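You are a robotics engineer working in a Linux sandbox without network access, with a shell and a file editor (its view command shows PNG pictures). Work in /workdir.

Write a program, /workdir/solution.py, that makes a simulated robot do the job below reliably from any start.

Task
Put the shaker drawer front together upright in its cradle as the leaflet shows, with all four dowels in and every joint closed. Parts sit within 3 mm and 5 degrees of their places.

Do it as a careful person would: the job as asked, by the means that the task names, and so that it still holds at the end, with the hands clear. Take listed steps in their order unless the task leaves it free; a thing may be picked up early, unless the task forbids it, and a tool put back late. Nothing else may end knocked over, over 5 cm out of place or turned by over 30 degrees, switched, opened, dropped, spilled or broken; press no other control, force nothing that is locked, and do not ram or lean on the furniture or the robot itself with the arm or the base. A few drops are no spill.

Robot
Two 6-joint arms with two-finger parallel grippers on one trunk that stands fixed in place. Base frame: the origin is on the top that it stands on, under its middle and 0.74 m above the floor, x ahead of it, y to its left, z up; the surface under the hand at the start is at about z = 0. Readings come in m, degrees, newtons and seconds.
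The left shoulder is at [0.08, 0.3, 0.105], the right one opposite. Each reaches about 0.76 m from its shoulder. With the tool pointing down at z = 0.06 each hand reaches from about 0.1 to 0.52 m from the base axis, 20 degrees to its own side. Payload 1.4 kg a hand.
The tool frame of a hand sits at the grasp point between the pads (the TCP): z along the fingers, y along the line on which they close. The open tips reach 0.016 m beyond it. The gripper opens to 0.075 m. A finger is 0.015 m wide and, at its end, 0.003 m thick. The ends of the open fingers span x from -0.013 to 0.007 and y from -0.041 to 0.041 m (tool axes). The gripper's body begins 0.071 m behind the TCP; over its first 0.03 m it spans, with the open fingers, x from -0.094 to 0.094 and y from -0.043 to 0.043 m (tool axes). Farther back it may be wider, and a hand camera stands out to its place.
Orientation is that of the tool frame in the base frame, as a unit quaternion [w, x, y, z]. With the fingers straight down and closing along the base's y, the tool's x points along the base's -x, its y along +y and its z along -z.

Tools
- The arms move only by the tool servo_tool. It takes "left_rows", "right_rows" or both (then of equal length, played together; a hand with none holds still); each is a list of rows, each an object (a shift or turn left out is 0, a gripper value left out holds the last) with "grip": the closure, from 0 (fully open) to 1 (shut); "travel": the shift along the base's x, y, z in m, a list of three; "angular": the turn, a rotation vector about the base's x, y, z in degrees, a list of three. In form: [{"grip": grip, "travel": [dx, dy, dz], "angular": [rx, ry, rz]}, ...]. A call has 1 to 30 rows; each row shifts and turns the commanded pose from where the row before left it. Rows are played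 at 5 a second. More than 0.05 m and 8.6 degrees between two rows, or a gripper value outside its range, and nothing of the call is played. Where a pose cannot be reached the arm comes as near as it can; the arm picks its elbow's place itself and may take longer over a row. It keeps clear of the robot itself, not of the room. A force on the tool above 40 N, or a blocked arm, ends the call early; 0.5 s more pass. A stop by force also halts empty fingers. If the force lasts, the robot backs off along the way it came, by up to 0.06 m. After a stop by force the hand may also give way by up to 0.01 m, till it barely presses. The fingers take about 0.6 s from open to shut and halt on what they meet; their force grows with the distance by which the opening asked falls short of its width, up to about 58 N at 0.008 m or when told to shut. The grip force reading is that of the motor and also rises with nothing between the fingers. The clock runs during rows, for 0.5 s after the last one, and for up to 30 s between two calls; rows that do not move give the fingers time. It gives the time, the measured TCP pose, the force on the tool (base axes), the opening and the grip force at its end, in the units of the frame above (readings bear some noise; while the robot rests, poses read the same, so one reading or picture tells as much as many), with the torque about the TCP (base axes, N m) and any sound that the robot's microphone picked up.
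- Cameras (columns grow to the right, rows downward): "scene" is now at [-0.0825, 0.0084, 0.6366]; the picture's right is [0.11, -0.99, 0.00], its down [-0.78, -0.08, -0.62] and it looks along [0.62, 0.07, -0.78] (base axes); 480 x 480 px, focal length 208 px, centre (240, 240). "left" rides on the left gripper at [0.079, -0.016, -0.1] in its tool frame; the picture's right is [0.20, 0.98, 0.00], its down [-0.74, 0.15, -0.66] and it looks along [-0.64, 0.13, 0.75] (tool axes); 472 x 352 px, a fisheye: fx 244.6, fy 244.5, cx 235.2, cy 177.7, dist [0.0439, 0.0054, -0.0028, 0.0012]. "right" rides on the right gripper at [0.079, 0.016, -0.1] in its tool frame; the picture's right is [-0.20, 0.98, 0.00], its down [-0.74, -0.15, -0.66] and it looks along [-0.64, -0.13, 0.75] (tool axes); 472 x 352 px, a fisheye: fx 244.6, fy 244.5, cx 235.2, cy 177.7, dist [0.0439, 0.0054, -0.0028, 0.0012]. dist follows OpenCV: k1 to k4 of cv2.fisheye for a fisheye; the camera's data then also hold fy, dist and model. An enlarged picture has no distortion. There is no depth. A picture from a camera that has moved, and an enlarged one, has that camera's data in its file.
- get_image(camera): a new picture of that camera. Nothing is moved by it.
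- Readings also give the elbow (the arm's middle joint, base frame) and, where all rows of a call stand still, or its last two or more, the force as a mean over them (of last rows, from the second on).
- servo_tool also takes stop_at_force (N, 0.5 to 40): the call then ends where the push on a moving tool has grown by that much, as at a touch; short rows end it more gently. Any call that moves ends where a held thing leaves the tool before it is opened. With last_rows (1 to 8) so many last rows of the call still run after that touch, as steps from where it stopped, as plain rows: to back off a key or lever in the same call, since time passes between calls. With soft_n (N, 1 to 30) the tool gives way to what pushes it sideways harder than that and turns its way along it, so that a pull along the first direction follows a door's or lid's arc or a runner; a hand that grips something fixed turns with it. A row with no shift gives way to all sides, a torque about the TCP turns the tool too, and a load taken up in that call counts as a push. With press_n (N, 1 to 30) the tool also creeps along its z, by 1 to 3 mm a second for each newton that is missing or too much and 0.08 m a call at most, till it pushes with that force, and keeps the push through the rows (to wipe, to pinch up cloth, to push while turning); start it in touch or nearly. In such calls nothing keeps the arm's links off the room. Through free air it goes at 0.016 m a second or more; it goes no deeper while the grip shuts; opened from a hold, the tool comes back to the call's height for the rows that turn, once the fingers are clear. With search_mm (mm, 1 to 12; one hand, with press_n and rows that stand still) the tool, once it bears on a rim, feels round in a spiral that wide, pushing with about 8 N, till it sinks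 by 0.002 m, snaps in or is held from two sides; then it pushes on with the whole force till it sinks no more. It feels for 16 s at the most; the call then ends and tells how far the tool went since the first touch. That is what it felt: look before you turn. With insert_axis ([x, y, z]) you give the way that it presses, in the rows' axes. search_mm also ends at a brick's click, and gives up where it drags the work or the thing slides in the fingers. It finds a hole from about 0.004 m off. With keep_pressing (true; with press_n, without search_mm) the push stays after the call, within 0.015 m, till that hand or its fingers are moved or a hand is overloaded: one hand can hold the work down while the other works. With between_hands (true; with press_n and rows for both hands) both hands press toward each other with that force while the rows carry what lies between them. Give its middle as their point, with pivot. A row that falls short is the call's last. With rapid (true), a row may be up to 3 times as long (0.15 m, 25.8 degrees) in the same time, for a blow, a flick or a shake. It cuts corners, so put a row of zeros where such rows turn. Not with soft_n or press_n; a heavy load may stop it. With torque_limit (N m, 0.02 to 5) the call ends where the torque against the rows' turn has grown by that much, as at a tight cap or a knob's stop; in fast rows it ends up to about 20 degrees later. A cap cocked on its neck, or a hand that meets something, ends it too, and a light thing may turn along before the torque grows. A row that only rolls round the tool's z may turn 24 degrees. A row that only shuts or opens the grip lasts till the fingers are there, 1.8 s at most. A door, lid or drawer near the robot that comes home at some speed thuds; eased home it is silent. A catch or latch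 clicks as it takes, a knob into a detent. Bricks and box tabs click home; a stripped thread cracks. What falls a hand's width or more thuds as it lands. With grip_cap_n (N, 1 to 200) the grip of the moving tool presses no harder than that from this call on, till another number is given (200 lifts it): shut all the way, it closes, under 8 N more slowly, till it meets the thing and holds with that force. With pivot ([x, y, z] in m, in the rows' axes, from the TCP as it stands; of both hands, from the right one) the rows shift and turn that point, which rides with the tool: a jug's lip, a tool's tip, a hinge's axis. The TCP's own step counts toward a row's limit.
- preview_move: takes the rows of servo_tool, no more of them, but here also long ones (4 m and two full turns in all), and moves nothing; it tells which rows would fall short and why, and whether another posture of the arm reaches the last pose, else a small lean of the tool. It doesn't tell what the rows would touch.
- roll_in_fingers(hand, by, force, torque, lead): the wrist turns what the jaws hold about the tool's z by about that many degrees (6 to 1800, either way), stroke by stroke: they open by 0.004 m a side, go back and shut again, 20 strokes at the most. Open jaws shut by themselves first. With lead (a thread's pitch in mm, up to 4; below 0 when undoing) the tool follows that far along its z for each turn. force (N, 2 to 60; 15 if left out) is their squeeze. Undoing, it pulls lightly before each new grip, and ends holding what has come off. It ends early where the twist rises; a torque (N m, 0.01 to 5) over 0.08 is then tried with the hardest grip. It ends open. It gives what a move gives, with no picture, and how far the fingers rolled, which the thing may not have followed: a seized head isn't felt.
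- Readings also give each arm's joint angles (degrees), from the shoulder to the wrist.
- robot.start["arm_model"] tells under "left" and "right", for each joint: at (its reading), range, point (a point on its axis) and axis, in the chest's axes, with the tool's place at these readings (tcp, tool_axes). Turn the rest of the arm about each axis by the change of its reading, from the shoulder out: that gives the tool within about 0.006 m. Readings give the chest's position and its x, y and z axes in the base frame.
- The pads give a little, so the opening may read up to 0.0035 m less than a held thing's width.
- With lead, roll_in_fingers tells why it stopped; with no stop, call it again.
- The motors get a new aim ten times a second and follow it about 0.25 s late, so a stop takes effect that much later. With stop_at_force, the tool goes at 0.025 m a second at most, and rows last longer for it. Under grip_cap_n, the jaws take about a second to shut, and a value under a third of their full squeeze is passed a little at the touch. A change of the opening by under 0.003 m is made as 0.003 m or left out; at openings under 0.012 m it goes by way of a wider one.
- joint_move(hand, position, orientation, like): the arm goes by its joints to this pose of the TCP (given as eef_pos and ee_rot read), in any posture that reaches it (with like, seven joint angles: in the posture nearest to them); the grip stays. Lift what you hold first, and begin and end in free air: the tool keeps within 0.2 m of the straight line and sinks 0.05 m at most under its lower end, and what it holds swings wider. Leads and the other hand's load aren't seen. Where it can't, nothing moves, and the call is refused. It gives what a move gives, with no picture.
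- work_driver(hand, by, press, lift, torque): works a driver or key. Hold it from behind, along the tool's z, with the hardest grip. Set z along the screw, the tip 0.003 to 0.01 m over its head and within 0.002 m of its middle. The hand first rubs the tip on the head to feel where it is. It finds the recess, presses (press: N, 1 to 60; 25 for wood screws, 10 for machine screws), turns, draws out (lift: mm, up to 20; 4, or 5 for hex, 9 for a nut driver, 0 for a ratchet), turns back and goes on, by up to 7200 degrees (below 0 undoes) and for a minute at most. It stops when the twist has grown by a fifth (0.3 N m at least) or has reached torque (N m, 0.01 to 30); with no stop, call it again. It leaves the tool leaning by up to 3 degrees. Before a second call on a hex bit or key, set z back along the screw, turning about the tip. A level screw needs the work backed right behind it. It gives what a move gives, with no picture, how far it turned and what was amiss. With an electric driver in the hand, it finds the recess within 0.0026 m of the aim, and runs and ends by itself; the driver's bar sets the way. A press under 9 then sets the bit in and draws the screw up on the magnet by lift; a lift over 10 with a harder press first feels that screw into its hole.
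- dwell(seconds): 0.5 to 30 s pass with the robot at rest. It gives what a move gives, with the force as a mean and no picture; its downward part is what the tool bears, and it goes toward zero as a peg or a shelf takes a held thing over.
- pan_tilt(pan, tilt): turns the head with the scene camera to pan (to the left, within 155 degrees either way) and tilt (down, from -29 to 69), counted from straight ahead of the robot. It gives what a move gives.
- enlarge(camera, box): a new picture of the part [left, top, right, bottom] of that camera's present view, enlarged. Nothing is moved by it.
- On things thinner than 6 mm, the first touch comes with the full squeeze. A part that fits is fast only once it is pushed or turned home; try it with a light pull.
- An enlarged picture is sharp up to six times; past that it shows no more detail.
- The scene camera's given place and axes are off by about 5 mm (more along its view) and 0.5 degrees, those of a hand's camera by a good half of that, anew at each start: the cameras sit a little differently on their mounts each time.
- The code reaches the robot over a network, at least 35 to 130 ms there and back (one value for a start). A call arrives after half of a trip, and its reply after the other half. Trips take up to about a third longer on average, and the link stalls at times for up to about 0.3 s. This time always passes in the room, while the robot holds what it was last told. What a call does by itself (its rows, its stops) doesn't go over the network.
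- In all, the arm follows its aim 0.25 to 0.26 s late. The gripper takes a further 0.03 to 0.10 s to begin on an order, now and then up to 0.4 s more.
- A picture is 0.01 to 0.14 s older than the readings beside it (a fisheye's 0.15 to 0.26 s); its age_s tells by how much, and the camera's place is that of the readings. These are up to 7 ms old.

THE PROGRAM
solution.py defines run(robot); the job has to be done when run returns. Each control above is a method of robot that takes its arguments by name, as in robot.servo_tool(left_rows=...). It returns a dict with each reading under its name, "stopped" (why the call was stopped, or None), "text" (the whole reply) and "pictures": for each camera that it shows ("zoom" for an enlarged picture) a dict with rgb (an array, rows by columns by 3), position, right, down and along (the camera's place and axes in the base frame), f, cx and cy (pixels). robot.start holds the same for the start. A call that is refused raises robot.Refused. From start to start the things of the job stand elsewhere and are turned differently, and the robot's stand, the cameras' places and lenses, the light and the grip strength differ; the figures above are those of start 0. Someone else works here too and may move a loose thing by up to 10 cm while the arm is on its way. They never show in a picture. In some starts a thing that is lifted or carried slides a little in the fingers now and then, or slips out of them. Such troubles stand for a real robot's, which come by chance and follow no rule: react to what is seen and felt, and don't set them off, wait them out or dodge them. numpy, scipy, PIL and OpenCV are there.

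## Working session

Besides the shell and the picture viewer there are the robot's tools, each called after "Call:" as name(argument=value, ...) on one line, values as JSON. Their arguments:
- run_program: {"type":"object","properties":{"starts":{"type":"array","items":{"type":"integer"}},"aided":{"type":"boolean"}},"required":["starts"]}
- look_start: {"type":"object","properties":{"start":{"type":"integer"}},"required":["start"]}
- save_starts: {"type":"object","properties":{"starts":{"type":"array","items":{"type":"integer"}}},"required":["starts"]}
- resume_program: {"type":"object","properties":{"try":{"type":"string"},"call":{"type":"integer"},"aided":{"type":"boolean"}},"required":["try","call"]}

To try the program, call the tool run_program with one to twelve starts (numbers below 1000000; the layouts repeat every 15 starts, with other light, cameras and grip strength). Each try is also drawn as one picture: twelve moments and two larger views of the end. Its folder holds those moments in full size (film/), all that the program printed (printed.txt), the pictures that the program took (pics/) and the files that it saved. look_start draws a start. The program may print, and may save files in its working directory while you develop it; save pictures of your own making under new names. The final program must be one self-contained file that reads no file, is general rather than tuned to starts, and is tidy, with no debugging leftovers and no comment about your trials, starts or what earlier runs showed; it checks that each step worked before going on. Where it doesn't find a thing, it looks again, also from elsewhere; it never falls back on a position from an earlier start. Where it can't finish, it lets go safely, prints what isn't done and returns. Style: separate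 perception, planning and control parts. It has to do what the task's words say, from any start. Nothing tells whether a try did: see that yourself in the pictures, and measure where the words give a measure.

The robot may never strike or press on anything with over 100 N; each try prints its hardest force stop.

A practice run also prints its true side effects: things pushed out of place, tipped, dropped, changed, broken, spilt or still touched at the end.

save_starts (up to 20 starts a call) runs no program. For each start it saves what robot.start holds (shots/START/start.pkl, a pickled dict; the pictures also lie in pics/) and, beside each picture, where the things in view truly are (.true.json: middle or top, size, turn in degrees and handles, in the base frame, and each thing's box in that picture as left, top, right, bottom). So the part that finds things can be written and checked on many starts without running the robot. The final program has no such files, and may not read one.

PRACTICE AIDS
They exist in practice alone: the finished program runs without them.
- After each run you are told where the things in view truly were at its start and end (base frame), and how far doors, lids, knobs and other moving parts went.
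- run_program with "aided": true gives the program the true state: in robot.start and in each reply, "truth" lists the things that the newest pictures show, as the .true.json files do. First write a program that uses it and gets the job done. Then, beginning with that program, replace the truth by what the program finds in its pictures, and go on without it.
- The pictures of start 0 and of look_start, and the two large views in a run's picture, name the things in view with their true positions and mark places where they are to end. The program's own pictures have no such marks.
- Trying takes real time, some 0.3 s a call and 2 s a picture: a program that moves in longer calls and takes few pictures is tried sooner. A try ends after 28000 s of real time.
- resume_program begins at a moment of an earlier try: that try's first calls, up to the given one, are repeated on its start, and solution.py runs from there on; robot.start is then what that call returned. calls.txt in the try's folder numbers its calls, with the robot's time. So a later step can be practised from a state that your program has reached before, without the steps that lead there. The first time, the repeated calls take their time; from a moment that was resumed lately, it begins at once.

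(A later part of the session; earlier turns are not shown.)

View /workdir/runs/025_start52/film.png

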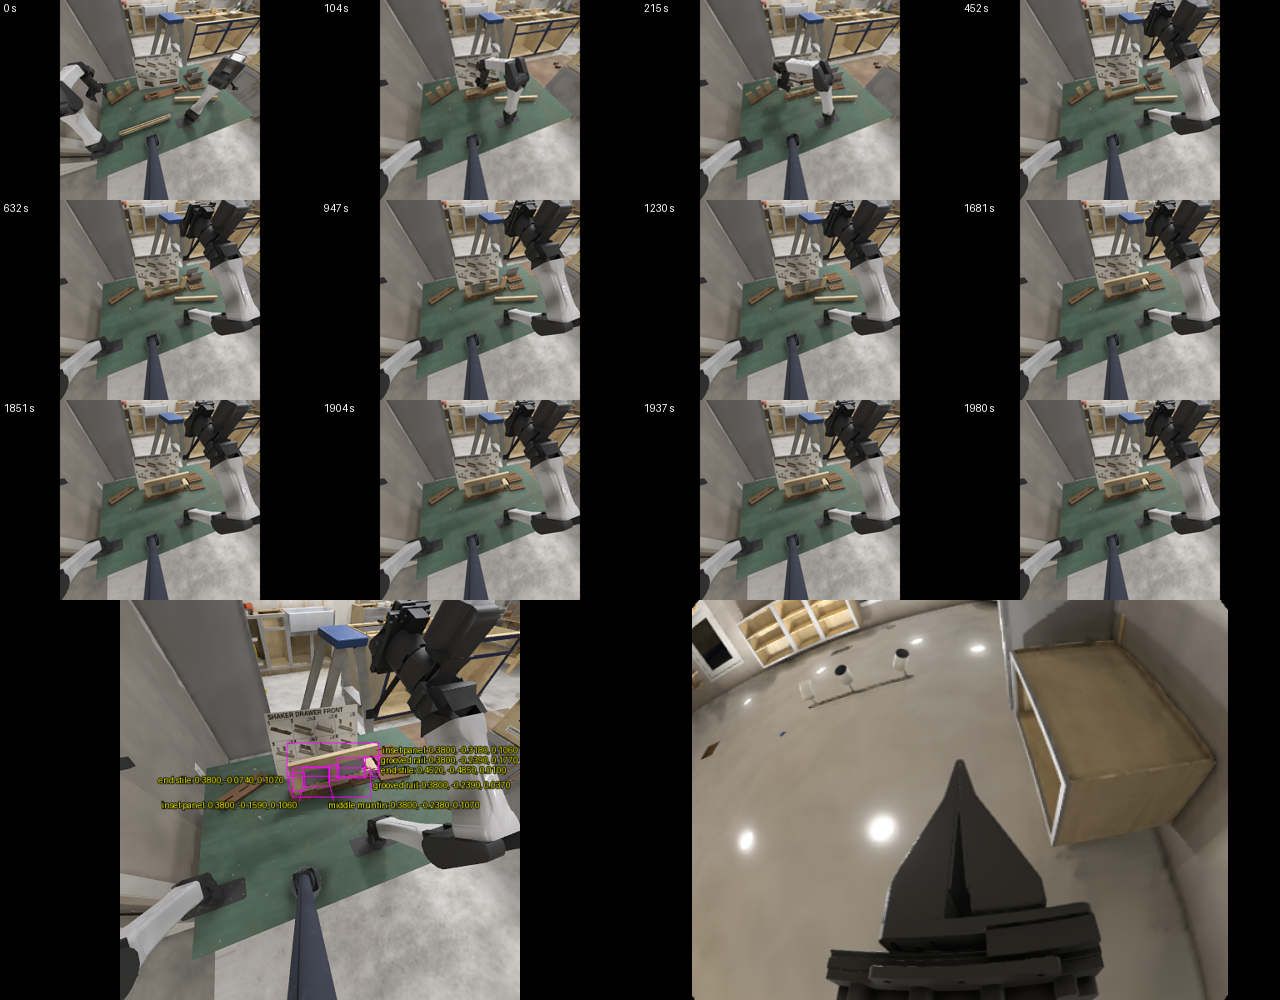

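```bash
cd /workdir && sed -n 1,20p runs/025_start52/printed.txt | cut -c1-220; echo ...; sed -n 140,168p runs/025_start52/printed.txt | cut -c1-220; echo ...; sed -n 330,500p runs/025_start52/printed.txt | cut -c1-220
```

```text
@2 stock
  [11] fit | lea:0.85/90 cra:0.99/199 rai:0.96/137 rai:0.98/252 sti:0.98/52 pan:0.97/34 dow:0.99/88 sti:0.97/30 mun:0.82/32 sti:0.93/29 pan:0.96/24 pan:0.95/21 dow:0.79/18 dow:0.76/16 dow:0.65/16 dow:0.94/16
search scene ['leaflet', 'cradle', 'rail', 'rail', 'stile holder', 'panel holder', 'dowel holder'] not found []
stock 
Fitting the bottom rail.
== bottom rail right 0.21 [0. 0. 6.] 165 0.019
  [15] fit tool 7.1mm 1.00° | rai:0.97/204 sti:0.76/32 sti:0.80/9 mun:0.88/15 sti:0.95/19 fin:0.93/26 fin:0.68/55
  [18] fit tool 2.0mm 0.27° | rai:0.95/219 sti:0.94/16
shut 0.0186 [0.1 0.  1.3]
  [26] fit tool 1.3mm 0.28° | rai*:0.98/40 sti:0.86/13
  [27] STOP stopped in row 6 (right hand): the held thing left the tool; the commanded pose is now the measured one
Setback: a rail slipped out of the fingers.
@27 stock
  [35] fit | lea:0.80/68 cra:0.99/114 rai:0.97/58 sti:0.98/44 pan:0.94/15 dow:0.97/35 sti:0.97/30 mun:0.79/28 sti:0.94/30 pan:0.94/17 pan:0.95/21
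  [36] fit | lea:0.80/82 cra:1.00/206 rai:0.95/57 rai:0.98/252 sti:0.99/71 pan:0.93/14 dow:0.97/35 sti:0.97/30 mun:0.86/42 sti:0.93/40 pan:0.94/17 pan:0.95/21
search scene ['rail'] not found []
stock 
Fitting the bottom rail.
== bottom rail right 0.34 [-20.   0.   6.] 165 0.019
  [40] fit tool 2.4mm 0.35° | cra:0.97/36 rai:0.88/226 sti:0.90/40 sti:0.64/10 mun:0.59/21 sti:0.85/12
...
  [299] fit | lea:0.73/186 cra:0.95/291 rai:0.95/100 rai:0.96/244 sti:0.93/42 pan:0.96/22 dow:0.97/59 sti:0.90/86 mun:0.83/23 sti:0.94/30 pan:0.93/28 pan:0.95/41 dow:0.88/24
stock dowel[ 0.5 -0.4 -1.9 -0.2 -0.2 -0.2] dowel[ 0.6 -0.7 -1.9 -0.2  0.1  0. ] stile[-0.1 -0.4  0.   0.3  0.1 -0. ]
Fitting the second stile.
== second stile right 1.41 [ 0.  0. 30.] 130 0.05
  [303] fit tool 3.1mm 0.67° | sti:0.93/67 sti:0.99/79 mun:0.86/48
  [306] fit tool 1.7mm 0.25° | mun:0.92/11 sti:0.98/57
shut 0.0494 [0.5 1.  0.9]
  [316] fit tool 0.5mm 0.22° | sti:0.94/17 mun:0.93/14 sti*:0.93/40
  [320] fit tool 2.4mm 0.61° | lea:0.59/78 pan:0.95/20 dow:0.97/31 sti*:0.80/197 pan:0.91/21 cra:0.90/57 rai:0.97/63 dow:0.89/18
  [324] fit tool 0.8mm 0.15° | lea:0.52/63 pan:0.95/21 dow:0.97/31 sti*:0.92/216 pan:0.75/15 dow:0.94/46 cra:0.86/69 rai:0.97/64
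look [-0.5 -2.1 17.4] h [34.3 34.6] lean [ 0.2 -0.4 -0.3] F [ 1.5 -0.2  0.5]
hop 0 0
steer [ 1.2 -0.3 15.7] h [32.8 32.7] lean [-0.   0.1  0. ] F [ 0.2 -0.6  0.2]
steer [-0.  -0.1  8.9] h [26.  25.9] lean [0.1 0.1 0.3] F [-0.5 -0.9  1.2]
steer [0.1 0.3 5.8] h [22.9 22.8] lean [-0.   0.1  0.3] F [-0.6 -0.8  0.8]
steer [-0.  -0.3  2.9] h [19.9 19.9] lean [ 0.3 -0.  -0.2] F [ 0.9 -1.1  1.4]
  [331] fit tool 0.5mm 0.12° | lea:0.71/62 cra:0.94/81 rai:0.98/104 pan:0.95/18 dow:0.96/23 sti*:0.91/227 pan:0.67/11 dow:0.92/24
look [-0.1 -0.1  3.4] h [20.4 20.5] lean [ 0.1 -0.1 -0.1] F [ 0.9 -1.1  1.4]
down [-0.2  0.4 -4.1] h [13. 13.] lean [-0.1 -0.   0. ] F [-0.8 -0.3  0.3]
@332 entered
push 3 F [ 0.  -0.5  4.5] off [-0.3  0.1  0.6]
  [336] fit tool 0.7mm 0.13° | lea:0.95/58 cra:0.92/82 rai:0.93/89 pan:0.95/18 dow:0.95/20 sti*:0.92/142 rai:0.97/33
look [ -0.2   0.4 -16.6] h [0.5 0.4] lean [-0.1  0.2  0.1] F [ 0.  -0.5  4.5]
  [343] fit tool 0.4mm 0.18° | lea:0.98/56 pan:0.95/19 dow:0.94/30 sti:0.98/146 pan:0.88/16 cra:0.91/73 rai:0.98/40 rai:0.98/53
left [-0.2  0.1  0.3 -0.2  0.  -0.2]
@343 stock
  [353] fit | lea:0.86/188 cra:0.92/291 rai:0.95/100 rai:0.97/224 sti:0.95/55 pan:0.96/22 dow:0.97/59 sti:0.91/86 mun:0.79/23 sti:0.99/75 pan:0.90/28 pan:0.95/41
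stock dowel[ 0.4 -0.8 -1.9 -0.   0.2  0.2] stile[-0.1 -0.4 -0.   0.3  0.   0. ] stile[-0.2  0.1  0.3 -0.2  0.1 -0.1]
Fitting the muntin.
...
left [-0.8  0.1 -0.9 -0.2  0.3  0. ]
@688 stock
  [698] fit | lea:0.89/62 cra:0.97/300 rai:0.95/100 rai:0.97/179 sti:0.94/49 pan:0.96/48 dow:0.98/42 sti:0.91/86 mun:0.88/116 sti:0.89/79 pan:0.70/9 pan:0.90/19
stock untin[-1.4 -0.4 -0.5  0.1 -0.1  0.1] panel[ 0.3 -0.3 -0.8 -0.8 -0.3 -0.2] panel[-0.7  0.1 -1.  -0.4  0.4  0.1]
Fitting the first upper dowel.
== first upper dowel right 1.23 [ 0.   0.  15.5] 150 0.0095
  [702] fit tool 2.7mm 0.88° | pan:0.96/80 dow:0.98/62 dow:0.72/24 dow:0.95/18 cra:0.92/36 rai:0.98/40 rai:0.92/12 sti:0.92/49 pan:0.90/9
  [705] fit tool 0.4mm 0.35° | pan:0.83/81 dow:0.99/133 dow:0.91/78 dow:0.95/62
shut 0.008 [-0.3  0.   0.4]
  [713] fit tool 0.4mm 0.14° | pan:0.89/37 dow:0.98/57 dow*:0.96/26 dow:0.94/17
  [717] fit tool 2.0mm 0.82° | lea:0.88/59 sti:0.97/32 sti:0.95/176 pan:0.66/43 dow*:0.93/42 cra:0.92/70 rai:0.92/24
  [721] fit tool 0.4mm 0.22° | lea:0.97/62 cra:0.96/91 rai:0.96/27 sti:0.98/44 sti:0.96/158 pan:0.71/65 dow*:0.83/102
look [ 0.3 -2.4 14.7] h [33.  33.2] lean [-0.7 -1.   0.6] F [3.8 1.2 1.7]
hop 0 0
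steer [-0.5 -0.6 11.1] h [29.5 29.5] lean [ 0.1 -0.   0.2] F [2.7 1.6 2.1]
steer [-0.1 -0.3  7.2] h [25.6 25.6] lean [0.1 0.  0.1] F [2.  2.2 1.6]
steer [0.  0.2 2.6] h [21. 21.] lean [-0.   0.1  0.1] F [2.3 0.8 1.9]
  [727] fit tool 0.9mm 0.26° | lea:0.92/62 cra:0.97/96 rai:0.93/28 sti:0.99/76 sti:0.92/165 pan:0.67/74 dow*:0.73/103
look [-0.6 -0.2  2.6] h [21. 21.] lean [ 0.1 -0.1  0.2] F [2.3 0.8 1.9]
down [-0.6  0.2 -1.9] h [16.5 16.5] lean [0.6 0.3 0.2] F [1.6 0.7 2.2]
down [-0.7  0.8 -2.1] h [16.3 16.2] lean [1.  0.7 0.1] F [1.8 0.7 3.2]
  [732] fit tool 0.3mm 0.09° | lea:0.92/62 cra:0.96/101 rai:0.97/29 sti:0.99/79 sti:0.89/177 pan:0.68/80 dow*:0.70/60
look [-0.5  0.2 -2.2] h [16.3 16.2] lean [1.  0.5 0.1] F [1.8 0.7 3.2]
@732 entered
push 13 F [-0.6  0.1 10.8] off [-2.6  0.9 -1. ]
  [736] fit tool 2.5mm 0.62° | lea:0.94/63 cra:0.96/104 rai:0.94/30 sti:0.98/88 sti:0.88/176 pan:0.41/95 dow*:0.84/18
look [ -0.3  -0.2 -18.6] h [-0.1 -0.2] lean [ 0.2  0.6 -0.3] F [-0.6  0.1 10.8]
  [742] fit tool 0.8mm 0.25° | lea:0.95/61 cra:0.95/101 rai:0.93/27 sti:0.99/104 sti:0.88/186 pan:0.68/73 dow:0.79/80
left [-0.1  0.1 -0.2  0.5  0.6 -0.5]
@742 stock
  [752] fit | lea:0.98/60 cra:0.96/300 rai:0.95/100 rai:0.97/125 sti:0.95/54 pan:0.98/48 dow:0.95/41 sti:0.94/87 mun:0.87/109 sti:0.90/78 pan:0.67/11 pan:0.85/19 dow:0.97/28
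stock panel[-0.  -1.  -0.2 -0.8  0.1  0.3] panel[-0.6  0.1 -1.1 -0.5  0.4  0.1] dowel[-0.1  0.1 -0.2  0.6  0.6 -0.5]
Fitting the second upper dowel.
== second upper dowel right 1.39 [ 0.   0.  15.5] 150 0.0095
  [756] fit tool 2.9mm 0.90° | pan:0.94/104 dow:0.98/60 dow:0.90/19 cra:0.92/36 rai:0.98/44 rai:0.90/9 sti:0.94/49 pan:0.90/9
  [759] fit tool 0.7mm 0.35° | pan:0.93/86 dow:0.99/110 dow:0.96/88
shut 0.008 [-1.9  0.9  0.7]
  [767] fit tool 0.7mm 0.24° | pan:0.95/55 dow:0.96/50 dow*:0.91/22
  [771] fit tool 2.2mm 0.92° | lea:0.95/19 cra:0.86/55 rai:0.98/44 rai:0.95/40 pan:0.98/49 dow:0.98/59 sti:0.89/171 pan:0.88/47 dow*:0.95/38 mun:0.95/19
  [775] fit tool 0.2mm 0.25° | lea:0.94/17 cra:0.83/57 rai:0.98/49 rai:0.89/37 pan:0.97/71 dow:0.99/82 sti:0.88/176 pan:0.88/66 dow*:0.83/95 mun:0.92/24
look [ 0.3 -0.2 15.1] h [33.6 33.5] lean [-0.6  0.2 -0.1] F [ 2.9 -0.8  1.1]
hop 0 0
steer [ 0.1  0.2 11.3] h [29.8 29.7] lean [-0.2  0.3 -0.2] F [ 2.1 -0.5  1. ]
steer [-0.1  0.3  7.5] h [25.9 25.9] lean [-0.1  0.2 -0.2] F [ 3.1 -0.7  1.3]
steer [ 0.2 -0.4  2.5] h [20.9 20.9] lean [-0.1  0.1 -0.1] F [-0.8 -0.9 -0.4]
  [783] fit tool 0.1mm 0.09° | lea:0.95/18 cra:0.85/64 rai:0.98/53 rai:0.94/30 pan:0.97/65 dow:0.99/83 sti:0.90/183 pan:0.81/72 dow*:0.85/87 mun:0.84/24
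look [ 0.3 -0.3  2.5] h [20.9 20.9] lean [ 0.  -0.  -0.1] F [-0.8 -0.9 -0.4]
down [ 0.3  1.4 -2.1] h [16.3 16.3] lean [ 0.4 -0.1  0.1] F [ 3.  -0.7  3.1]
down [ 0.6  2.5 -2.2] h [16.2 16.2] lean [ 0.9 -0.2  0.1] F [1.9 0.6 4.3]
  moved dowel [-1.  -0.3  0.6  0.  -0.1  0. ]
  [788] fit tool 0.7mm 0.16° | lea:0.94/17 cra:0.88/66 rai:0.98/54 rai:0.72/38 pan:0.98/57 dow:0.99/84 sti:0.63/206 pan:0.86/76 dow*:0.88/57 mun:0.92/24
look [-0.8  0.3 -1.9] h [16.7 16.8] lean [ 1.  -0.1  0.3] F [1.9 0.6 4.3]
@788 entered
push 13 F [-0.9  0.6 12. ] off [-2.3  0.3  2.9]
  [792] fit tool 1.9mm 0.29° | lea:0.94/17 cra:0.93/71 rai:0.96/55 rai:0.96/27 pan:0.93/44 dow:0.99/80 sti:0.80/181 pan:0.88/93 dow*:0.71/16 mun:0.96/24
look [ -1.2  -0.3 -15. ] h [3.5 3.5] lean [-0.1  0.   0.4] F [-0.9  0.6 12. ]
push 19 F [-0.7  0.  20.1] off [-1.2  0.   2.7]
  [796] fit tool 1.6mm 0.39° | lea:0.94/17 cra:0.89/71 rai:0.95/55 rai:0.95/18 pan:0.93/43 dow:0.99/81 sti:0.83/181 pan:0.90/93 dow*:0.81/15 mun:0.96/24
look [ -1.2  -0.2 -15.5] h [3. 3.] lean [ 0.3 -0.2  0.5] F [-0.7  0.  20.1]
  [802] fit tool 0.7mm 0.19° | lea:0.94/17 cra:0.88/66 rai:0.98/49 rai:0.86/13 pan:0.99/84 dow:0.99/82 sti:0.86/196 pan:0.86/64 dow:0.75/91 mun:0.96/24
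left [-0.5 -0.1  3.   0.4  0.1  0.6]
@802 stock
  [812] fit | lea:0.97/61 cra:0.96/301 rai:0.95/100 rai:0.97/96 sti:0.94/53 pan:0.98/48 dow:0.98/42 sti:0.92/89 mun:0.91/106 sti:0.90/78 pan:0.42/11 pan:0.90/19 dow:0.97/28 dow:0.62/25
stock panel[-1.2 -0.7 -0.1 -0.4  0.4  0.3] dowel[-0.1  0.1 -0.3  0.6  0.6 -0.5] dowel[-0.3 -0.1  2.9  0.5  0.1  0.6]
The second upper dowel is not home yet.
press ('right', 20, array([ 3. ,  0. , 10.6]))
shut 0.0 [-0.4 -1.1  1.5]
  [815] fit tool 2.3mm 0.30° | lea:0.93/13 pan:0.90/29 dow:0.70/32 sti:0.79/27 dow:0.90/19
  [819] fit tool 0.4mm 0.21° | lea:0.96/73 cra:0.86/49 rai:0.94/16 pan:0.95/63 dow:0.78/45 mun:0.95/20 sti:0.87/166 pan:0.58/30 dow:0.79/93
  [826] fit tool 0.7mm 0.15° | lea:0.99/68 cra:0.80/49 rai:0.96/23 pan:0.95/64 dow:0.80/45 mun:0.90/19 sti:0.89/148 pan:0.91/22 dow:0.77/90
push 3.0 F [ 0.8 -0.4  4.7] off [ 0.2 -0.2  1.5]
push 32 F [ 0.3 -0.1 27.7] off [-2.7  0.5 -4.8]
  moved dowel [ 0.3 -0.  -4.8  0.2  0.   0.1]
  [834] fit tool 0.9mm 0.15° | lea:0.96/76 cra:0.76/50 rai:0.95/20 pan:0.95/64 dow:0.82/44 mun:0.95/18 sti:0.94/161 pan:0.78/31 dow:0.89/90
pressed [ 0.1 -0.2 -2.   0.6 -0.2  0.6] [-2. -2.]
@834 stock
  [844] fit | lea:0.98/60 cra:0.95/301 rai:0.95/100 rai:0.96/108 sti:0.94/53 pan:0.98/48 dow:0.98/41 sti:0.91/88 mun:0.93/106 sti:0.94/80 pan:0.82/10 pan:0.90/19 dow:0.97/28 dow:0.64/24
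stock panel[-1.4 -1.  -0.1 -0.8  0.5  0.3] dowel[-0.1  0.1 -0.3  0.7  0.7 -0.6] dowel[ 0.1 -0.2 -2.   0.5 -0.2  0.6]
Fitting the top rail.
== top rail right 7.2 [ 0. -0. -6.] 10 0.019
  [848] fit tool 5.0mm 1.48° | cra:0.94/50 rai:0.57/186 pan:0.78/17 dow:0.96/55 sti:0.88/39
  [851] fit tool 1.5mm 0.43° | cra:0.83/11 rai:0.76/262 pan:0.75/11 dow:0.98/44
shut 0.0186 [ 0.9 -0.9  0.5]
  [860] fit tool 1.4mm 0.34° | cra:0.83/11 rai*:0.98/47 pan:0.91/10 dow:0.98/42
@860 hand over from right
  moved rail [ 0.2  0.   3.4 -0.   0.2  0. ]
  [863] fit tool 3.0mm 1.08° | cra:0.90/9 rai*:0.95/20 sti:0.50/11
  [867] fit tool 2.7mm 0.41° tool 0.2mm 0.06° | lea:0.94/30 cra:0.75/35 rai*:0.92/63 rai:0.92/11 sti:0.87/62 mun:0.57/29 dow:0.91/21 sti:0.92/12
  [870] fit tool 1.1mm 0.29° tool 0.3mm 0.04° | rai*:0.98/123 pan:0.86/13 sti:0.74/22 sti:0.72/42
shut 0.0186 [-0.8 -0.1  0.9]
  [879] fit tool 7.7mm 1.63° | cra:0.94/17 rai*:0.96/44
  [883] fit tool 2.0mm 0.42° ?dowel:0.32 | lea:0.70/9 cra:0.83/76 rai*:0.96/212 rai:0.89/55 dow:0.98/60 mun:0.80/78 sti:0.95/100 pan:0.65/19 pan:0.77/25 pan:0.91/10
  [889] fit tool 0.7mm 0.14° ?dowel:0.32 | lea:0.79/23 cra:0.93/152 rai*:0.95/288 rai:0.97/65 dow:0.94/63 sti:0.82/108 mun:0.66/28 sti:0.95/57 pan:0.91/22 dow:0.84/18 sti:0.93/13 pan:0.97/38
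look [-0.6  0.9  5.  -0.7  1.  -0.9] h [22.9 17.1] lean [-0.8 -1.  -0. ] F [ 0.5  0.3 -2.7]
hop 0 0
up [ -6.   -1.2   9.8  -6.8   0.  -13.2] h [27.3  4.8] lean [-2.6 -4.  -0.3] F [-1.2  0.  -3.4]
up [-8.3 -2.6 30.2 -9.5  0.9  2.2] h [47.7 20.3] lean [-2.7 -4.9 -0.7] F [-2.7  0.6 -5.7]
up [ -9.6  -3.1  37.2 -10.8   0.7   9.6] h [54.6 27.7] lean [-2.6 -4.8 -0.8] F [-3.1  0.8 -5.5]
steer [ 0.   1.  34.3 -0.   1.9 30.6] h [52.1 48.5] lean [-0.5 -0.6 -0.2] F [ 3.1 -3.6  0.5]
steer [ 0.3  0.1 30.1  0.3 -1.4 28.8] h [47.9 46.7] lean [-0.4 -0.2  0.3] F [ 3.4 -3.2  0.2]
steer [ 0.2  0.2 25.2  0.2 -0.4 25. ] h [43.1 42.9] lean [-0.3 -0.   0.1] F [ 3.7 -2.6 -0.3]
steer [-0.3 -0.3 21.1 -0.3 -0.2 21.6] h [39.  39.5] lean [-0.3  0.1 -0. ] F [ 4.2 -2.3 -0.3]
steer [ 0.2 -0.7 18.1  0.1 -0.1 19.5] h [36.  37.3] lean [-0.2  0.2 -0.1] F [ 0.2 -0.7 -2.2]
steer [ 0.5  0.6 12.   0.5  1.4 12.7] h [29.9 30.6] lean [-0.3  0.1 -0.1] F [ 2.5 -2.8 -0.2]
steer [-0.3  0.6  8.3 -0.3  0.6  9.1] h [26.2 27. ] lean [-0.2  0.1  0. ] F [ 3.1 -2.4 -1.1]
steer [ 0.2 -0.6  5.1  0.2 -0.9  5.5] h [23.  23.3] lean [-0.3  0.1  0.1] F [ 3.5 -2.7 -0.3]
steer [ 0.2  0.1  3.2  0.2 -0.   4. ] h [21.1 21.9] lean [-0.2  0.1  0. ] F [ 2.1 -1.7 -1. ]
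  moved panel [-1.6 -0.  -0.2 -0.   0.1 -0.1]
  [907] fit tool 0.7mm 0.30° ?stile:0.12 ?dowel:0.32 | lea:0.86/21 cra:0.88/154 rai*:0.93/243 rai:0.88/39 dow:0.91/66 sti:0.71/105 mun:0.50/25 pan:0.48/26 dow:0.54/12 sti:0.93/13 pan:0.98/40
look [ 0.5 -0.3  3.4  0.5 -1.7  2.7] h [21.3 20.6] lean [-0.1 -0.1  0.2] F [ 2.1 -1.7 -1. ]
steer [-0.2  0.4  3.6 -0.2 -0.5  4.2] h [21.5 22.1] lean [0.  0.1 0.1] F [ 0.4 -1.4 -1.6]
  moved stile [0.  0.4 3.  0.3 0.2 0.5]
  [917] fit tool 0.4mm 0.07° ?stile:0.26 ?panel:0.14 ?dowel:0.32 | lea:0.86/21 cra:0.89/153 rai*:0.95/254 rai:0.79/23 dow:0.91/65 sti:0.82/105 mun:0.48/26 dow:0.57/13 sti:0.93/13 pan:0.98/40
look [ 0.1  0.2  3.6  0.1 -1.1  3.8] h [21.5 21.7] lean [-0.   0.   0.2] F [ 0.4 -1.4 -1.6]
steer [-0.2  0.2  4.1 -0.2 -0.4  3.9] h [22.  21.8] lean [-0.2 -0.   0.1] F [ 0.2 -0.1 -2.6]
  [924] fit tool 0.1mm 0.11° ?stile:0.25 ?panel:0.39 ?dowel:0.32 | lea:0.86/21 cra:0.90/154 rai*:0.95/289 rai:0.83/22 dow:0.94/65 sti:0.82/102 mun:0.55/30 dow:0.57/13 sti:0.93/13 pan:0.98/40
look [-0.   0.1  4.  -0.  -0.4  4.2] h [21.9 22.1] lean [-0.2  0.   0.1] F [ 0.2 -0.1 -2.6]
down [ 0.4  0.  -7.2  0.4 -0.4 -7.1] h [10.7 10.8] lean [-0.4  0.   0.1] F [ 3.1 -3.1 -0.6]
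@925 entered
push 3 F [0.8 0.2 1.6] off [-0.9 -0.6  1. ]
  [931] fit tool 2.1mm 0.21° ?stile:0.16 ?panel:0.39 ?dowel:0.32 | lea:0.76/16 cra:0.92/179 rai*:0.98/195 rai:0.89/26 dow:0.96/66 sti:0.95/58 mun:0.94/15 sti:0.93/13 pan:0.97/36
look [ -1.   -0.  -17.6  -1.    1.4 -18.1] h [ 0.3 -0.2] lean [-0.3 -0.1 -0.3] F [0.8 0.2 1.6]
  [939] fit tool 1.3mm 0.13° ?stile:0.27 ?panel:0.39 ?dowel:0.32 | lea:0.90/41 cra:0.91/161 rai:0.99/168 rai:0.91/22 pan:0.95/42 dow:0.94/68 mun:0.92/12 sti:0.93/13 sti:0.92/36
left [-0.9  0.2  0.1  0.   0.1 -0.2]
press ('right', 30, array([ 3. ,  0. , 10.6]))
shut 0.0 [-0.1 -1.7  0. ]
  [943] fit tool 2.2mm 0.21° ?stile:0.27 ?panel:0.39 ?dowel:0.32 | rai:0.93/40 pan:0.96/24 dow:0.89/17
  [947] fit tool 0.3mm 0.06° ?stile:0.00 ?panel:0.39 ?dowel:0.32 | lea:0.71/13 cra:0.52/22 rai:0.98/163 rai:0.58/11 pan:0.92/24 dow:0.96/44 mun:0.93/13
  [952] fit tool 0.6mm 0.19° ?stile:0.03 ?panel:0.39 ?dowel:0.32 | lea:0.83/11 cra:0.52/22 rai:0.98/134 rai:0.62/12 pan:0.92/24 dow:0.96/46 mun:0.93/13
push 3.0 F [ 1.5 -1.1  4.1] off [-0.6  0.3 -0.1]
push 28 F [ 0.2  0.8 24.3] off [-3.9  0.6 -4.9]
  [961] fit tool 0.9mm 0.16° ?stile:0.00 ?panel:0.39 ?dowel:0.32 | lea:0.89/18 rai:0.98/157 pan:0.96/25 dow:0.93/41 cra:0.69/28 rai:0.64/10 mun:0.93/13
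press ('right', 30, array([ 3. ,  0. , 10.6]))
shut 0.0 [1.6 0.2 2.1]
  [964] fit tool 0.8mm 0.54° ?stile:0.00 ?panel:0.39 ?dowel:0.32 | rai:0.97/39 sti:0.97/33
  [968] fit tool 0.9mm 0.25° ?stile:0.00 ?panel:0.39 ?dowel:0.32 | lea:0.88/40 rai:0.99/147 sti:0.97/38 sti:0.93/44 mun:0.90/9 cra:0.92/47
  [974] fit tool 0.5mm 0.09° ?stile:0.00 ?panel:0.39 ?dowel:0.32 | lea:0.87/38 rai:0.97/117 sti:0.97/38 sti:0.91/44 mun:0.90/9 cra:0.92/47
push 3.0 F [-1.5 -1.   0.4] off [-0.1  0.1  1.6]
push 28 F [-1.1 -0.9 23.4] off [-2.3 -0.1 -3.5]
  [982] fit tool 0.5mm 0.26° ?stile:0.00 ?panel:0.39 ?dowel:0.32 | lea:0.94/48 rai:0.99/154 sti:0.97/38 sti:0.91/42 cra:0.93/69
pressed [-1.   0.2  0.2  0.1  0.  -0.1] [-0.2 -0.1]
@982 stock
  [992] fit ?stile:0.02 | lea:0.96/48 cra:0.95/307 rai:0.99/284 rai:0.79/23 sti:0.94/51 pan:0.97/29 dow:0.90/41 sti:0.95/54 mun:0.92/47
  moved stile [ 0.   5.9 -7.  -4.2 -0.   0. ]
  moved dowel [ 0.5 -0.1 12.3 -0.1 -0.1  0. ]
  [993] fit ?stile:0.20 ?dowel:0.37 | lea:0.96/48 cra:0.94/375 rai:0.98/344 rai:0.71/67 sti:0.96/50 pan:0.97/31 dow:0.93/66 sti:0.95/54 mun:0.94/66 pan:0.67/32 dow:0.73/10
search scene ['stile'] not found ['stile']
look around ['stile']
  [995] fit tool 6.1mm 1.40° ?leaflet:0.43 ?stile:0.02 ?dowel:0.37 | cra:0.96/53 rai:0.94/15 sti:0.91/22 sti:0.91/10
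search left ['stile'] not found ['stile']
  [997] fit tool 3.2mm 0.82° ?leaflet:0.43 ?stile:0.02 ?dowel:0.37 | sti:0.95/37
search left ['stile'] not found ['stile']
  [1000] fit tool 4.6mm 1.11° ?stile:0.02 ?dowel:0.37 | lea:0.64/13 sti:0.96/50
  moved stile [-11.9  -0.    3.5   0.   -7.9  -0. ]
  moved stile [-2.5  0.  24.8 -0.   0.9  0. ]
  [1001] fit tool 0.6mm 0.08° ?stile:0.06 ?dowel:0.37 | lea:0.64/13 sti:0.93/73
search left ['stile'] not found ['stile']
  [1004] fit tool 6.0mm 1.44° ?stile:0.02 ?dowel:0.37 | sti:0.97/39
search left ['stile'] not found ['stile']
  [1007] fit tool 8.3mm 2.22° ?stile:0.02 ?dowel:0.37 | cra:0.90/48 rai:0.94/35 pan:0.96/26 dow:0.95/19 sti:0.17/11
  moved stile [ 0.  -8.3 23.5 -3.   0.   0. ]
  moved stile [ 0.  -2.7  7.6  3.4  0.1 -0. ]
  [1008] fit tool 0.4mm 0.04° ?stile:0.11 | lea:0.96/22 cra:0.87/108 rai:0.95/38 rai:0.93/59 pan:0.96/26 dow:0.95/37 dow:0.82/21
search right ['stile'] not found ['stile']
  [1010] fit tool 3.9mm 1.09° ?stile:0.00 | cra:0.93/57 rai:0.96/71 rai:0.94/15 pan:0.93/13
  moved stile [-0.  -5.3  1.9 -0.5 -0.  -0. ]
  [1011] fit tool 0.3mm 0.05° | cra:0.90/59 rai:0.96/131 rai:0.91/31 pan:0.93/29 sti:0.76/54
search right ['stile'] not found []
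stock dowel[-0.5 -0.  -0.3  0.4  0.7 -0.6] dowel[ 0.7 -0.7 10.5  0.4 -0.4  0.6]  rail[-0.6  0.3 -0.   0.2  0.  -0.1]
Fitting the second stile.
Setback: there is no part within reach for the second stile.
```

```bash
cd /workdir && sed -n 1,12p runs/025_start45/printed.txt | cut -c1-220; echo ...; sed -n 352,362p runs/025_start45/printed.txt | cut -c1-220; echo ...;  sed -n 408,520p runs/025_start45/printed.txt | cut -c1-220
```

```text
@2 stock
  moved rail [ 1.   0.  -4.6  0.   0.   0.1]
  [11] fit ?rail:0.29 | lea:0.84/111 cra:0.99/212 rai:0.96/226 sti:0.98/55 pan:0.97/70 dow:0.97/101 sti:0.93/27 mun:0.93/29 sti:0.91/22 pan:0.87/29 pan:0.96/25 dow:0.75/19 dow:0.74/18 dow:0.75/19 dow:0.85/19
search scene ['leaflet', 'cradle', 'rail', 'rail', 'stile holder', 'panel holder', 'dowel holder'] not found ['rail']
look around ['rail']
  [13] fit tool 5.2mm 1.95° | lea:0.96/25 cra:0.98/62 pan:0.87/14 dow:0.73/21 fin:0.71/41 fin:0.72/38
  moved rail [-14.3  -0.   -3.2  -0.   -1.    0. ]
  [14] fit tool 2.0mm 0.22° | lea:0.97/39 cra:0.98/119 rai:0.91/98 pan:0.89/26 dow:0.89/44 pan:0.80/14 dow:0.82/10 dow:0.92/11 dow:0.92/11 dow:0.83/11
search left ['rail'] not found []
stock 
Fitting the bottom rail.
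== bottom rail left 0.28 [0. 0. 6.] 170 0.019
...
  [686] fit tool 2.2mm 0.54° ?rail:0.36 | lea:0.82/33 cra:0.86/64 rai:0.95/40 sti:0.94/15 dow:0.77/12 sti:0.85/174 mun:0.90/20 sti:0.83/11 pan:0.80/9 dow:0.88/75
left [ 0.4  0.7 -2.   0.4 -0.3 -0.3]
@686 stock
  moved rail [-64.2   0.   16.   -0.    0.1   0. ]
  [697] fit ?rail:0.47 | lea:0.99/75 cra:0.96/240 rai:0.99/171 sti:0.99/66 pan:0.99/98 dow:0.97/95 sti:0.97/58 mun:0.94/113 sti:0.81/89 pan:0.79/13 pan:0.67/11 dow:0.93/26 dow:0.81/15
  [698] fit ?rail:0.14 | lea:0.99/80 cra:0.95/282 rai:0.99/194 sti:0.99/66 pan:0.99/145 dow:0.98/152 sti:0.96/55 mun:0.93/113 sti:0.82/122 pan:0.79/13 pan:0.71/13 dow:0.93/26 dow:0.76/28
search scene ['rail'] not found ['rail']
stock panel[ 0.5 -0.7  0.1 -0.8  0.2  0.1] panel[ 2.5 -0.6  0.4 -0.2 -0.1  0.2] dowel[ 0.3  0.6 -2.   0.4 -0.2 -0.2]
Fitting the second upper dowel.
== second upper dowel right 1.26 [ 0.   0.  15.5] 155 0.0095
  [702] fit tool 1.3mm 0.97° | lea:0.71/13 cra:0.90/19 pan:0.98/99 dow:0.99/123 dow:0.78/40 rai:0.54/100
...
pressed [ 0.9 -0.8  2.4 -1.   0.2 -0.4] [2.4 2.4]
@789 stock
  moved dowel [ 0.5 -0.1 -4.4  0.2  0.2 -0. ]
  [799] fit | lea:0.99/74 cra:0.93/259 rai:0.61/130 rai:0.99/118 sti:0.99/66 pan:0.99/66 dow:0.95/43 sti:0.98/54 mun:0.92/103 sti:0.83/68 pan:0.82/10 pan:0.57/13 dow:0.93/26 dow:0.97/28
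stock panel[-1.  -1.   0.1 -0.8  0.3 -0.2] dowel[ 0.3  0.5 -2.   0.2 -0.1 -0.2] dowel[ 1.3 -0.9 -2.  -0.7  0.6 -0.4]
Fitting the top rail.
== top rail left 7.61 [ 0. -4.  0.] 90 0.05
  moved rail [-0.   0.1 13.   0.  -0.2  0. ]
  [803] fit tool 3.1mm 0.74° ?rail:0.49 | cra:0.94/17 pan:0.82/37 dow:0.97/66
Setback: the rail does not show where it was.
@803 stock
  moved rail [  0.   -0.  -12.8  -0.    0.1  -0. ]
  [814] fit | lea:0.99/80 cra:0.91/318 rai:0.54/250 rai:0.99/130 sti:0.99/66 pan:0.99/111 dow:0.98/100 sti:0.98/54 mun:0.91/101 sti:0.84/96 pan:0.82/10 pan:0.56/15 dow:0.93/26 dow:0.98/44
stock panel[-1.  -1.   0.2 -0.8  0.3 -0.2] dowel[ 0.3  0.5 -2.   0.2 -0.1 -0.2] dowel[ 1.3 -0.9 -2.  -0.5  0.7 -0.4]
Fitting the top rail.
== top rail left 7.72 [ 0. -4.  0.] 90 0.05
  moved rail [ 0.   0.1 12.9  0.  -0.2  0. ]
  [818] fit tool 2.7mm 0.69° ?rail:0.48 | cra:0.94/17 pan:0.81/35 dow:0.95/65
  [822] fit tool 1.2mm 0.43° | cra:0.67/17 rai:0.54/343 pan:0.87/14 dow:0.95/62
shut 0.0187 [ 0.6 -2.3  7.1]
Setback: the fingers did not close on the rail.
@834 stock
  moved rail [-1.1 -0.1  3.5 -0.  -0.7 -0. ]
  [845] fit | lea:0.99/79 cra:0.92/321 rai:0.61/293 rai:0.99/130 sti:0.99/66 pan:0.99/104 dow:0.98/95 sti:0.98/53 mun:0.92/103 sti:0.82/99 pan:0.82/10 pan:0.56/15 dow:0.93/26 dow:0.98/42
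stock panel[-0.9 -1.   0.2 -0.8  0.2 -0.1] dowel[ 0.3  0.5 -2.   0.2 -0.  -0.2] dowel[ 1.2 -0.9 -2.  -0.3  0.9 -0.5]
Fitting the top rail.
== top rail left 8.05 [ 0. -4.  0.] 90 0.05
  moved rail [-0.1  0.2 12.4  0.  -0.2  0. ]
  [849] fit tool 2.2mm 0.65° ?rail:0.43 | cra:0.96/23 rai:0.82/10 pan:0.97/35 dow:0.96/50
  [853] fit tool 1.6mm 0.20° | cra:0.95/20 rai:0.55/257 pan:0.57/20 dow:0.72/46
shut 0.0188 [-1.3  1.8  0.4]
Setback: the fingers did not close on the rail.
@861 stock
  [872] fit | lea:0.99/80 cra:0.94/322 rai:0.60/309 rai:0.99/130 sti:0.99/66 pan:0.99/103 dow:0.93/82 sti:0.98/53 mun:0.91/101 sti:0.81/101 pan:0.82/10 pan:0.56/15 dow:0.93/26 dow:0.98/43
stock panel[-0.9 -1.   0.2 -0.8  0.2 -0.1] dowel[ 0.3  0.5 -2.   0.2 -0.  -0.1] dowel[ 1.2 -1.  -2.  -0.1  1.  -0.5]
Fitting the top rail.
== top rail left 7.79 [-40.  -4.   0.] 90 0.05
  moved rail [-0.1  0.1 12.1  0.  -0.2  0. ]
  [876] fit tool 1.0mm 0.64° | cra:0.90/38 rai:0.52/190 rai:0.95/19 pan:0.94/46 dow:0.98/50 sti:0.73/10
  moved rail [ 9.3  0.  -7.8 -0.   0.3  0. ]
  [880] fit tool 1.2mm 0.35° ?rail:0.47 | cra:0.78/36 rai:0.89/17 pan:0.92/11 dow:0.93/43
shut 0.0191 [ 0.3 -1.   8.5]
Setback: the fingers did not close on the rail.
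@892 stock
  moved rail [-8.8 -0.   6.9 -0.1 -3.4 -0. ]
  moved dowel holder [-1.9  2.9  0.   0.  -0.   2.3]
  [904] fit | lea:0.99/81 cra:0.93/306 rai:0.54/264 rai:0.99/129 sti:0.99/66 pan:0.99/104 dow:0.96/68 sti:0.98/53 mun:0.91/101 sti:0.82/95 pan:0.82/10 pan:0.56/15 dow:0.93/26 dow:0.98/44
stock panel[-0.9 -1.   0.2 -0.8  0.1 -0.1] dowel[ 0.3  0.5 -2.   0.2  0.  -0.1] dowel[ 1.1 -1.  -2.   0.   1.1 -0.5]
Fitting the top rail.
== top rail left 8.1 [-40.  -4.   0.] 90 0.05
  [909] fit tool 1.2mm 0.66° ?rail:0.24 | cra:0.91/42 rai:0.90/19 pan:0.92/48 dow:0.94/49 sti:0.62/12
  moved rail [-6.5  0.  12.   0.  -0.4  0. ]
  [913] fit tool 0.9mm 0.22° ?rail:0.30 | cra:0.87/37 rai:0.88/16 pan:0.92/12 dow:0.93/14
Setback: the rail has its groove on the other side.
@916 stock
  moved rail [ 5.5 -0.3 11.9 -1.1 -1.4  1.3]
  [928] fit | lea:0.99/84 cra:0.93/299 rai:0.62/226 rai:0.99/132 sti:0.99/66 pan:0.99/113 dow:0.96/68 sti:0.98/53 mun:0.91/103 sti:0.83/98 pan:0.82/10 pan:0.56/15 dow:0.93/26 dow:0.98/44
stock panel[-0.9 -1.   0.3 -0.8  0.1 -0.1] dowel[ 0.3  0.5 -2.   0.2  0.  -0.1] dowel[ 1.1 -0.9 -2.   0.2  1.2 -0.5]
Fitting the top rail.
== top rail left 8.77 [0. 4. 0.] 90 0.05
  [933] fit tool 0.9mm 0.41° ?rail:0.29 | cra:0.97/30 rai:0.91/10 pan:0.97/35 dow:0.89/44
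  moved rail [-18.6  -0.1 -10.1   0.1   0.9  -0.1]
  [937] fit tool 0.4mm 0.20° | cra:0.92/24 rai:0.63/592 pan:0.88/15 dow:0.89/17
shut 0.0197 [-0.8  1.3 10.6]
Setback: the fingers did not close on the rail.
@948 stock
  moved rail [22.5 -0.  -6.1  0.   2.1 -0. ]
  moved dowel holder [-13.9  12.4  -0.    0.    0.    6.1]
  [960] fit ?dowel holder:0.21 | lea:0.99/84 cra:0.88/301 rai:0.64/202 rai:0.99/134 sti:0.99/66 pan:0.92/111 sti:0.98/53 mun:0.91/103 sti:0.83/99 pan:0.82/10 pan:0.88/15 dow:0.93/26 dow:0.98/44
  [960] fit | lea:0.99/84 cra:0.89/302 rai:0.66/214 rai:0.99/134 sti:0.99/66 pan:0.98/100 dow:0.91/64 sti:0.98/53 mun:0.90/106 sti:0.82/99 pan:0.82/10 pan:0.56/15 dow:0.93/26 dow:0.98/44
search scene ['dowel holder'] not found []
stock panel[-0.8 -1.   0.3 -0.8  0.  -0.1] dowel[ 0.3  0.5 -2.   0.2  0.1 -0.1] dowel[ 1.  -0.9 -2.   0.6  1.4 -0.5]
Fitting the top rail.
== top rail left 9.57 [-40.   4.   0.] 90 0.05
  [964] fit tool 2.3mm 0.41° ?rail:0.28 | cra:0.87/53 rai:0.95/21 pan:0.90/40 dow:0.91/53 sti:0.93/14
  moved rail [-5.7 -0.1 -7.5  0.   1.1  0. ]
  [968] fit tool 0.6mm 0.28° | cra:0.85/33 rai:0.63/262 rai:0.79/18 dow:0.73/25
shut 0.0194 [-1.2  1.7  8. ]
Setback: the fingers did not close on the rail.
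@977 stock
  moved rail [ 2.5  0.  28.   0.1  2.2 -0. ]
  [989] fit | lea:0.99/85 cra:0.94/299 rai:0.91/212 rai:0.99/132 sti:0.99/66 pan:0.98/103 dow:0.94/93 sti:0.98/53 mun:0.90/104 sti:0.80/100 pan:0.82/10 pan:0.50/15 dow:0.93/26 dow:0.98/44
stock panel[-0.8 -1.   0.3 -0.8 -0.  -0.1] dowel[ 0.3  0.5 -2.   0.2  0.1 -0. ] dowel[ 1.  -0.9 -2.   0.7  1.5 -0.6]
Fitting the top rail.
== top rail left 8.86 [-40.   4.   0.] 90 0.05
  [993] fit tool 1.7mm 0.44° | cra:0.93/44 rai:0.89/158 rai:0.83/11 pan:0.89/36 dow:0.98/59 sti:0.77/12
  [997] fit tool 0.4mm 0.16° | cra:0.95/37 rai:0.59/226 rai:0.88/16 pan:0.90/9 dow:0.84/37
Setback: the rail has its groove on the other side.
@1000 stock
  [1011] fit | lea:0.99/74 cra:0.93/239 rai:0.92/127 rai:0.99/118 sti:0.99/66 pan:0.96/49 dow:0.85/40 sti:0.98/53 mun:0.91/106 sti:0.79/70 pan:0.82/10 pan:0.57/13 dow:0.93/26 dow:0.96/26
stock panel[-0.8 -1.   0.3 -0.8 -0.  -0.1] dowel[ 0.3  0.5 -2.   0.2  0.1 -0. ] dowel[ 1.1 -0.8 -2.   0.7  1.5 -0.6]
Fitting the top rail.
== top rail left 8.76 [-40.  -4.   0.] 90 0.05
  [1015] fit tool 1.4mm 0.37° | cra:0.96/44 rai:0.95/184 rai:0.92/11 pan:0.96/27 dow:0.98/57 sti:0.73/14
  [1019] fit tool 1.2mm 0.17° | cra:0.95/38 rai:1.00/206 rai:0.88/15 dow:0.96/27
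shut 0.0498 [-2.   1.9  0.5]
  [1028] fit tool 1.9mm 0.34° | cra:0.95/38 rai*:0.96/69 rai:0.88/15 pan:0.09/10 dow:0.86/13
@1028 hand over from left
  [1030] fit tool 3.0mm 0.77° | cra:0.94/30 rai*:0.83/17 rai:0.79/18 mun:0.92/24 pan:0.91/10
  [1034] fit tool 2.4mm 0.40° tool 0.9mm 0.25° | lea:0.90/9 cra:0.98/51 rai*:0.97/232 rai:0.96/24 sti:0.90/9 sti:0.82/10 mun:0.78/26
  [1037] fit tool 1.3mm 0.15° tool 0.2mm 0.07° | lea:0.90/9 cra:0.94/15 rai*:0.98/210 rai:0.92/11 sti:0.91/10
shut 0.0187 [1.7 0.4 0.6]
  [1048] fit tool 5.1mm 1.04° | cra:0.92/11 rai*:0.98/48
  [1052] fit tool 2.7mm 0.56° | lea:0.93/14 cra:0.94/148 rai*:0.92/153 rai:0.95/98 sti:0.95/39 mun:0.81/41 dow:0.93/13
  [1057] fit tool 0.7mm 0.11° | lea:0.95/19 cra:0.94/132 rai*:0.96/161 rai:0.94/70 sti:0.96/25 sti:0.88/33 pan:0.95/21 dow:0.94/16 sti:0.81/41
look [ 1.9  0.3 10.9  1.9 -1.6 11.5] h [27.9 28.5] lean [-0.2  0.1  0.3] F [ 0.3  0.9 -0.3]
hop 0 0
steer [-0.5  0.8  8.7 -0.5  0.   6.7] h [25.7 23.8] lean [-0.4 -0.4  0.1] F [ 0.4  0.8 -0.6]
steer [0.3 0.4 3.2 0.3 0.2 2.8] h [20.3 19.8] lean [ 0.  -0.1  0. ] F [ 2.   0.9 -1.7]
  [1067] fit tool 1.7mm 0.30° | lea:0.95/18 cra:0.86/130 rai*:0.97/116 rai:0.91/77 sti:0.95/36 sti:0.96/26 pan:0.95/20 dow:0.94/17 sti:0.72/31
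look [1.6 2.5 1.9 1.5 0.8 2.9] h [19.  19.9] lean [0.1 0.2 0.3] F [ 2.   0.9 -1.7]
steer [-0.  -0.   2.9 -0.   0.3  3.1] h [20.  20.2] lean [ 0.4  0.  -0.1] F [1.2 0.8 0. ]
  [1074] fit tool 0.3mm 0.05° | lea:0.95/18 cra:0.90/125 rai*:0.98/137 rai:0.96/73 sti:0.97/37 sti:0.96/26 pan:0.95/21 dow:0.94/17 sti:0.78/31
```

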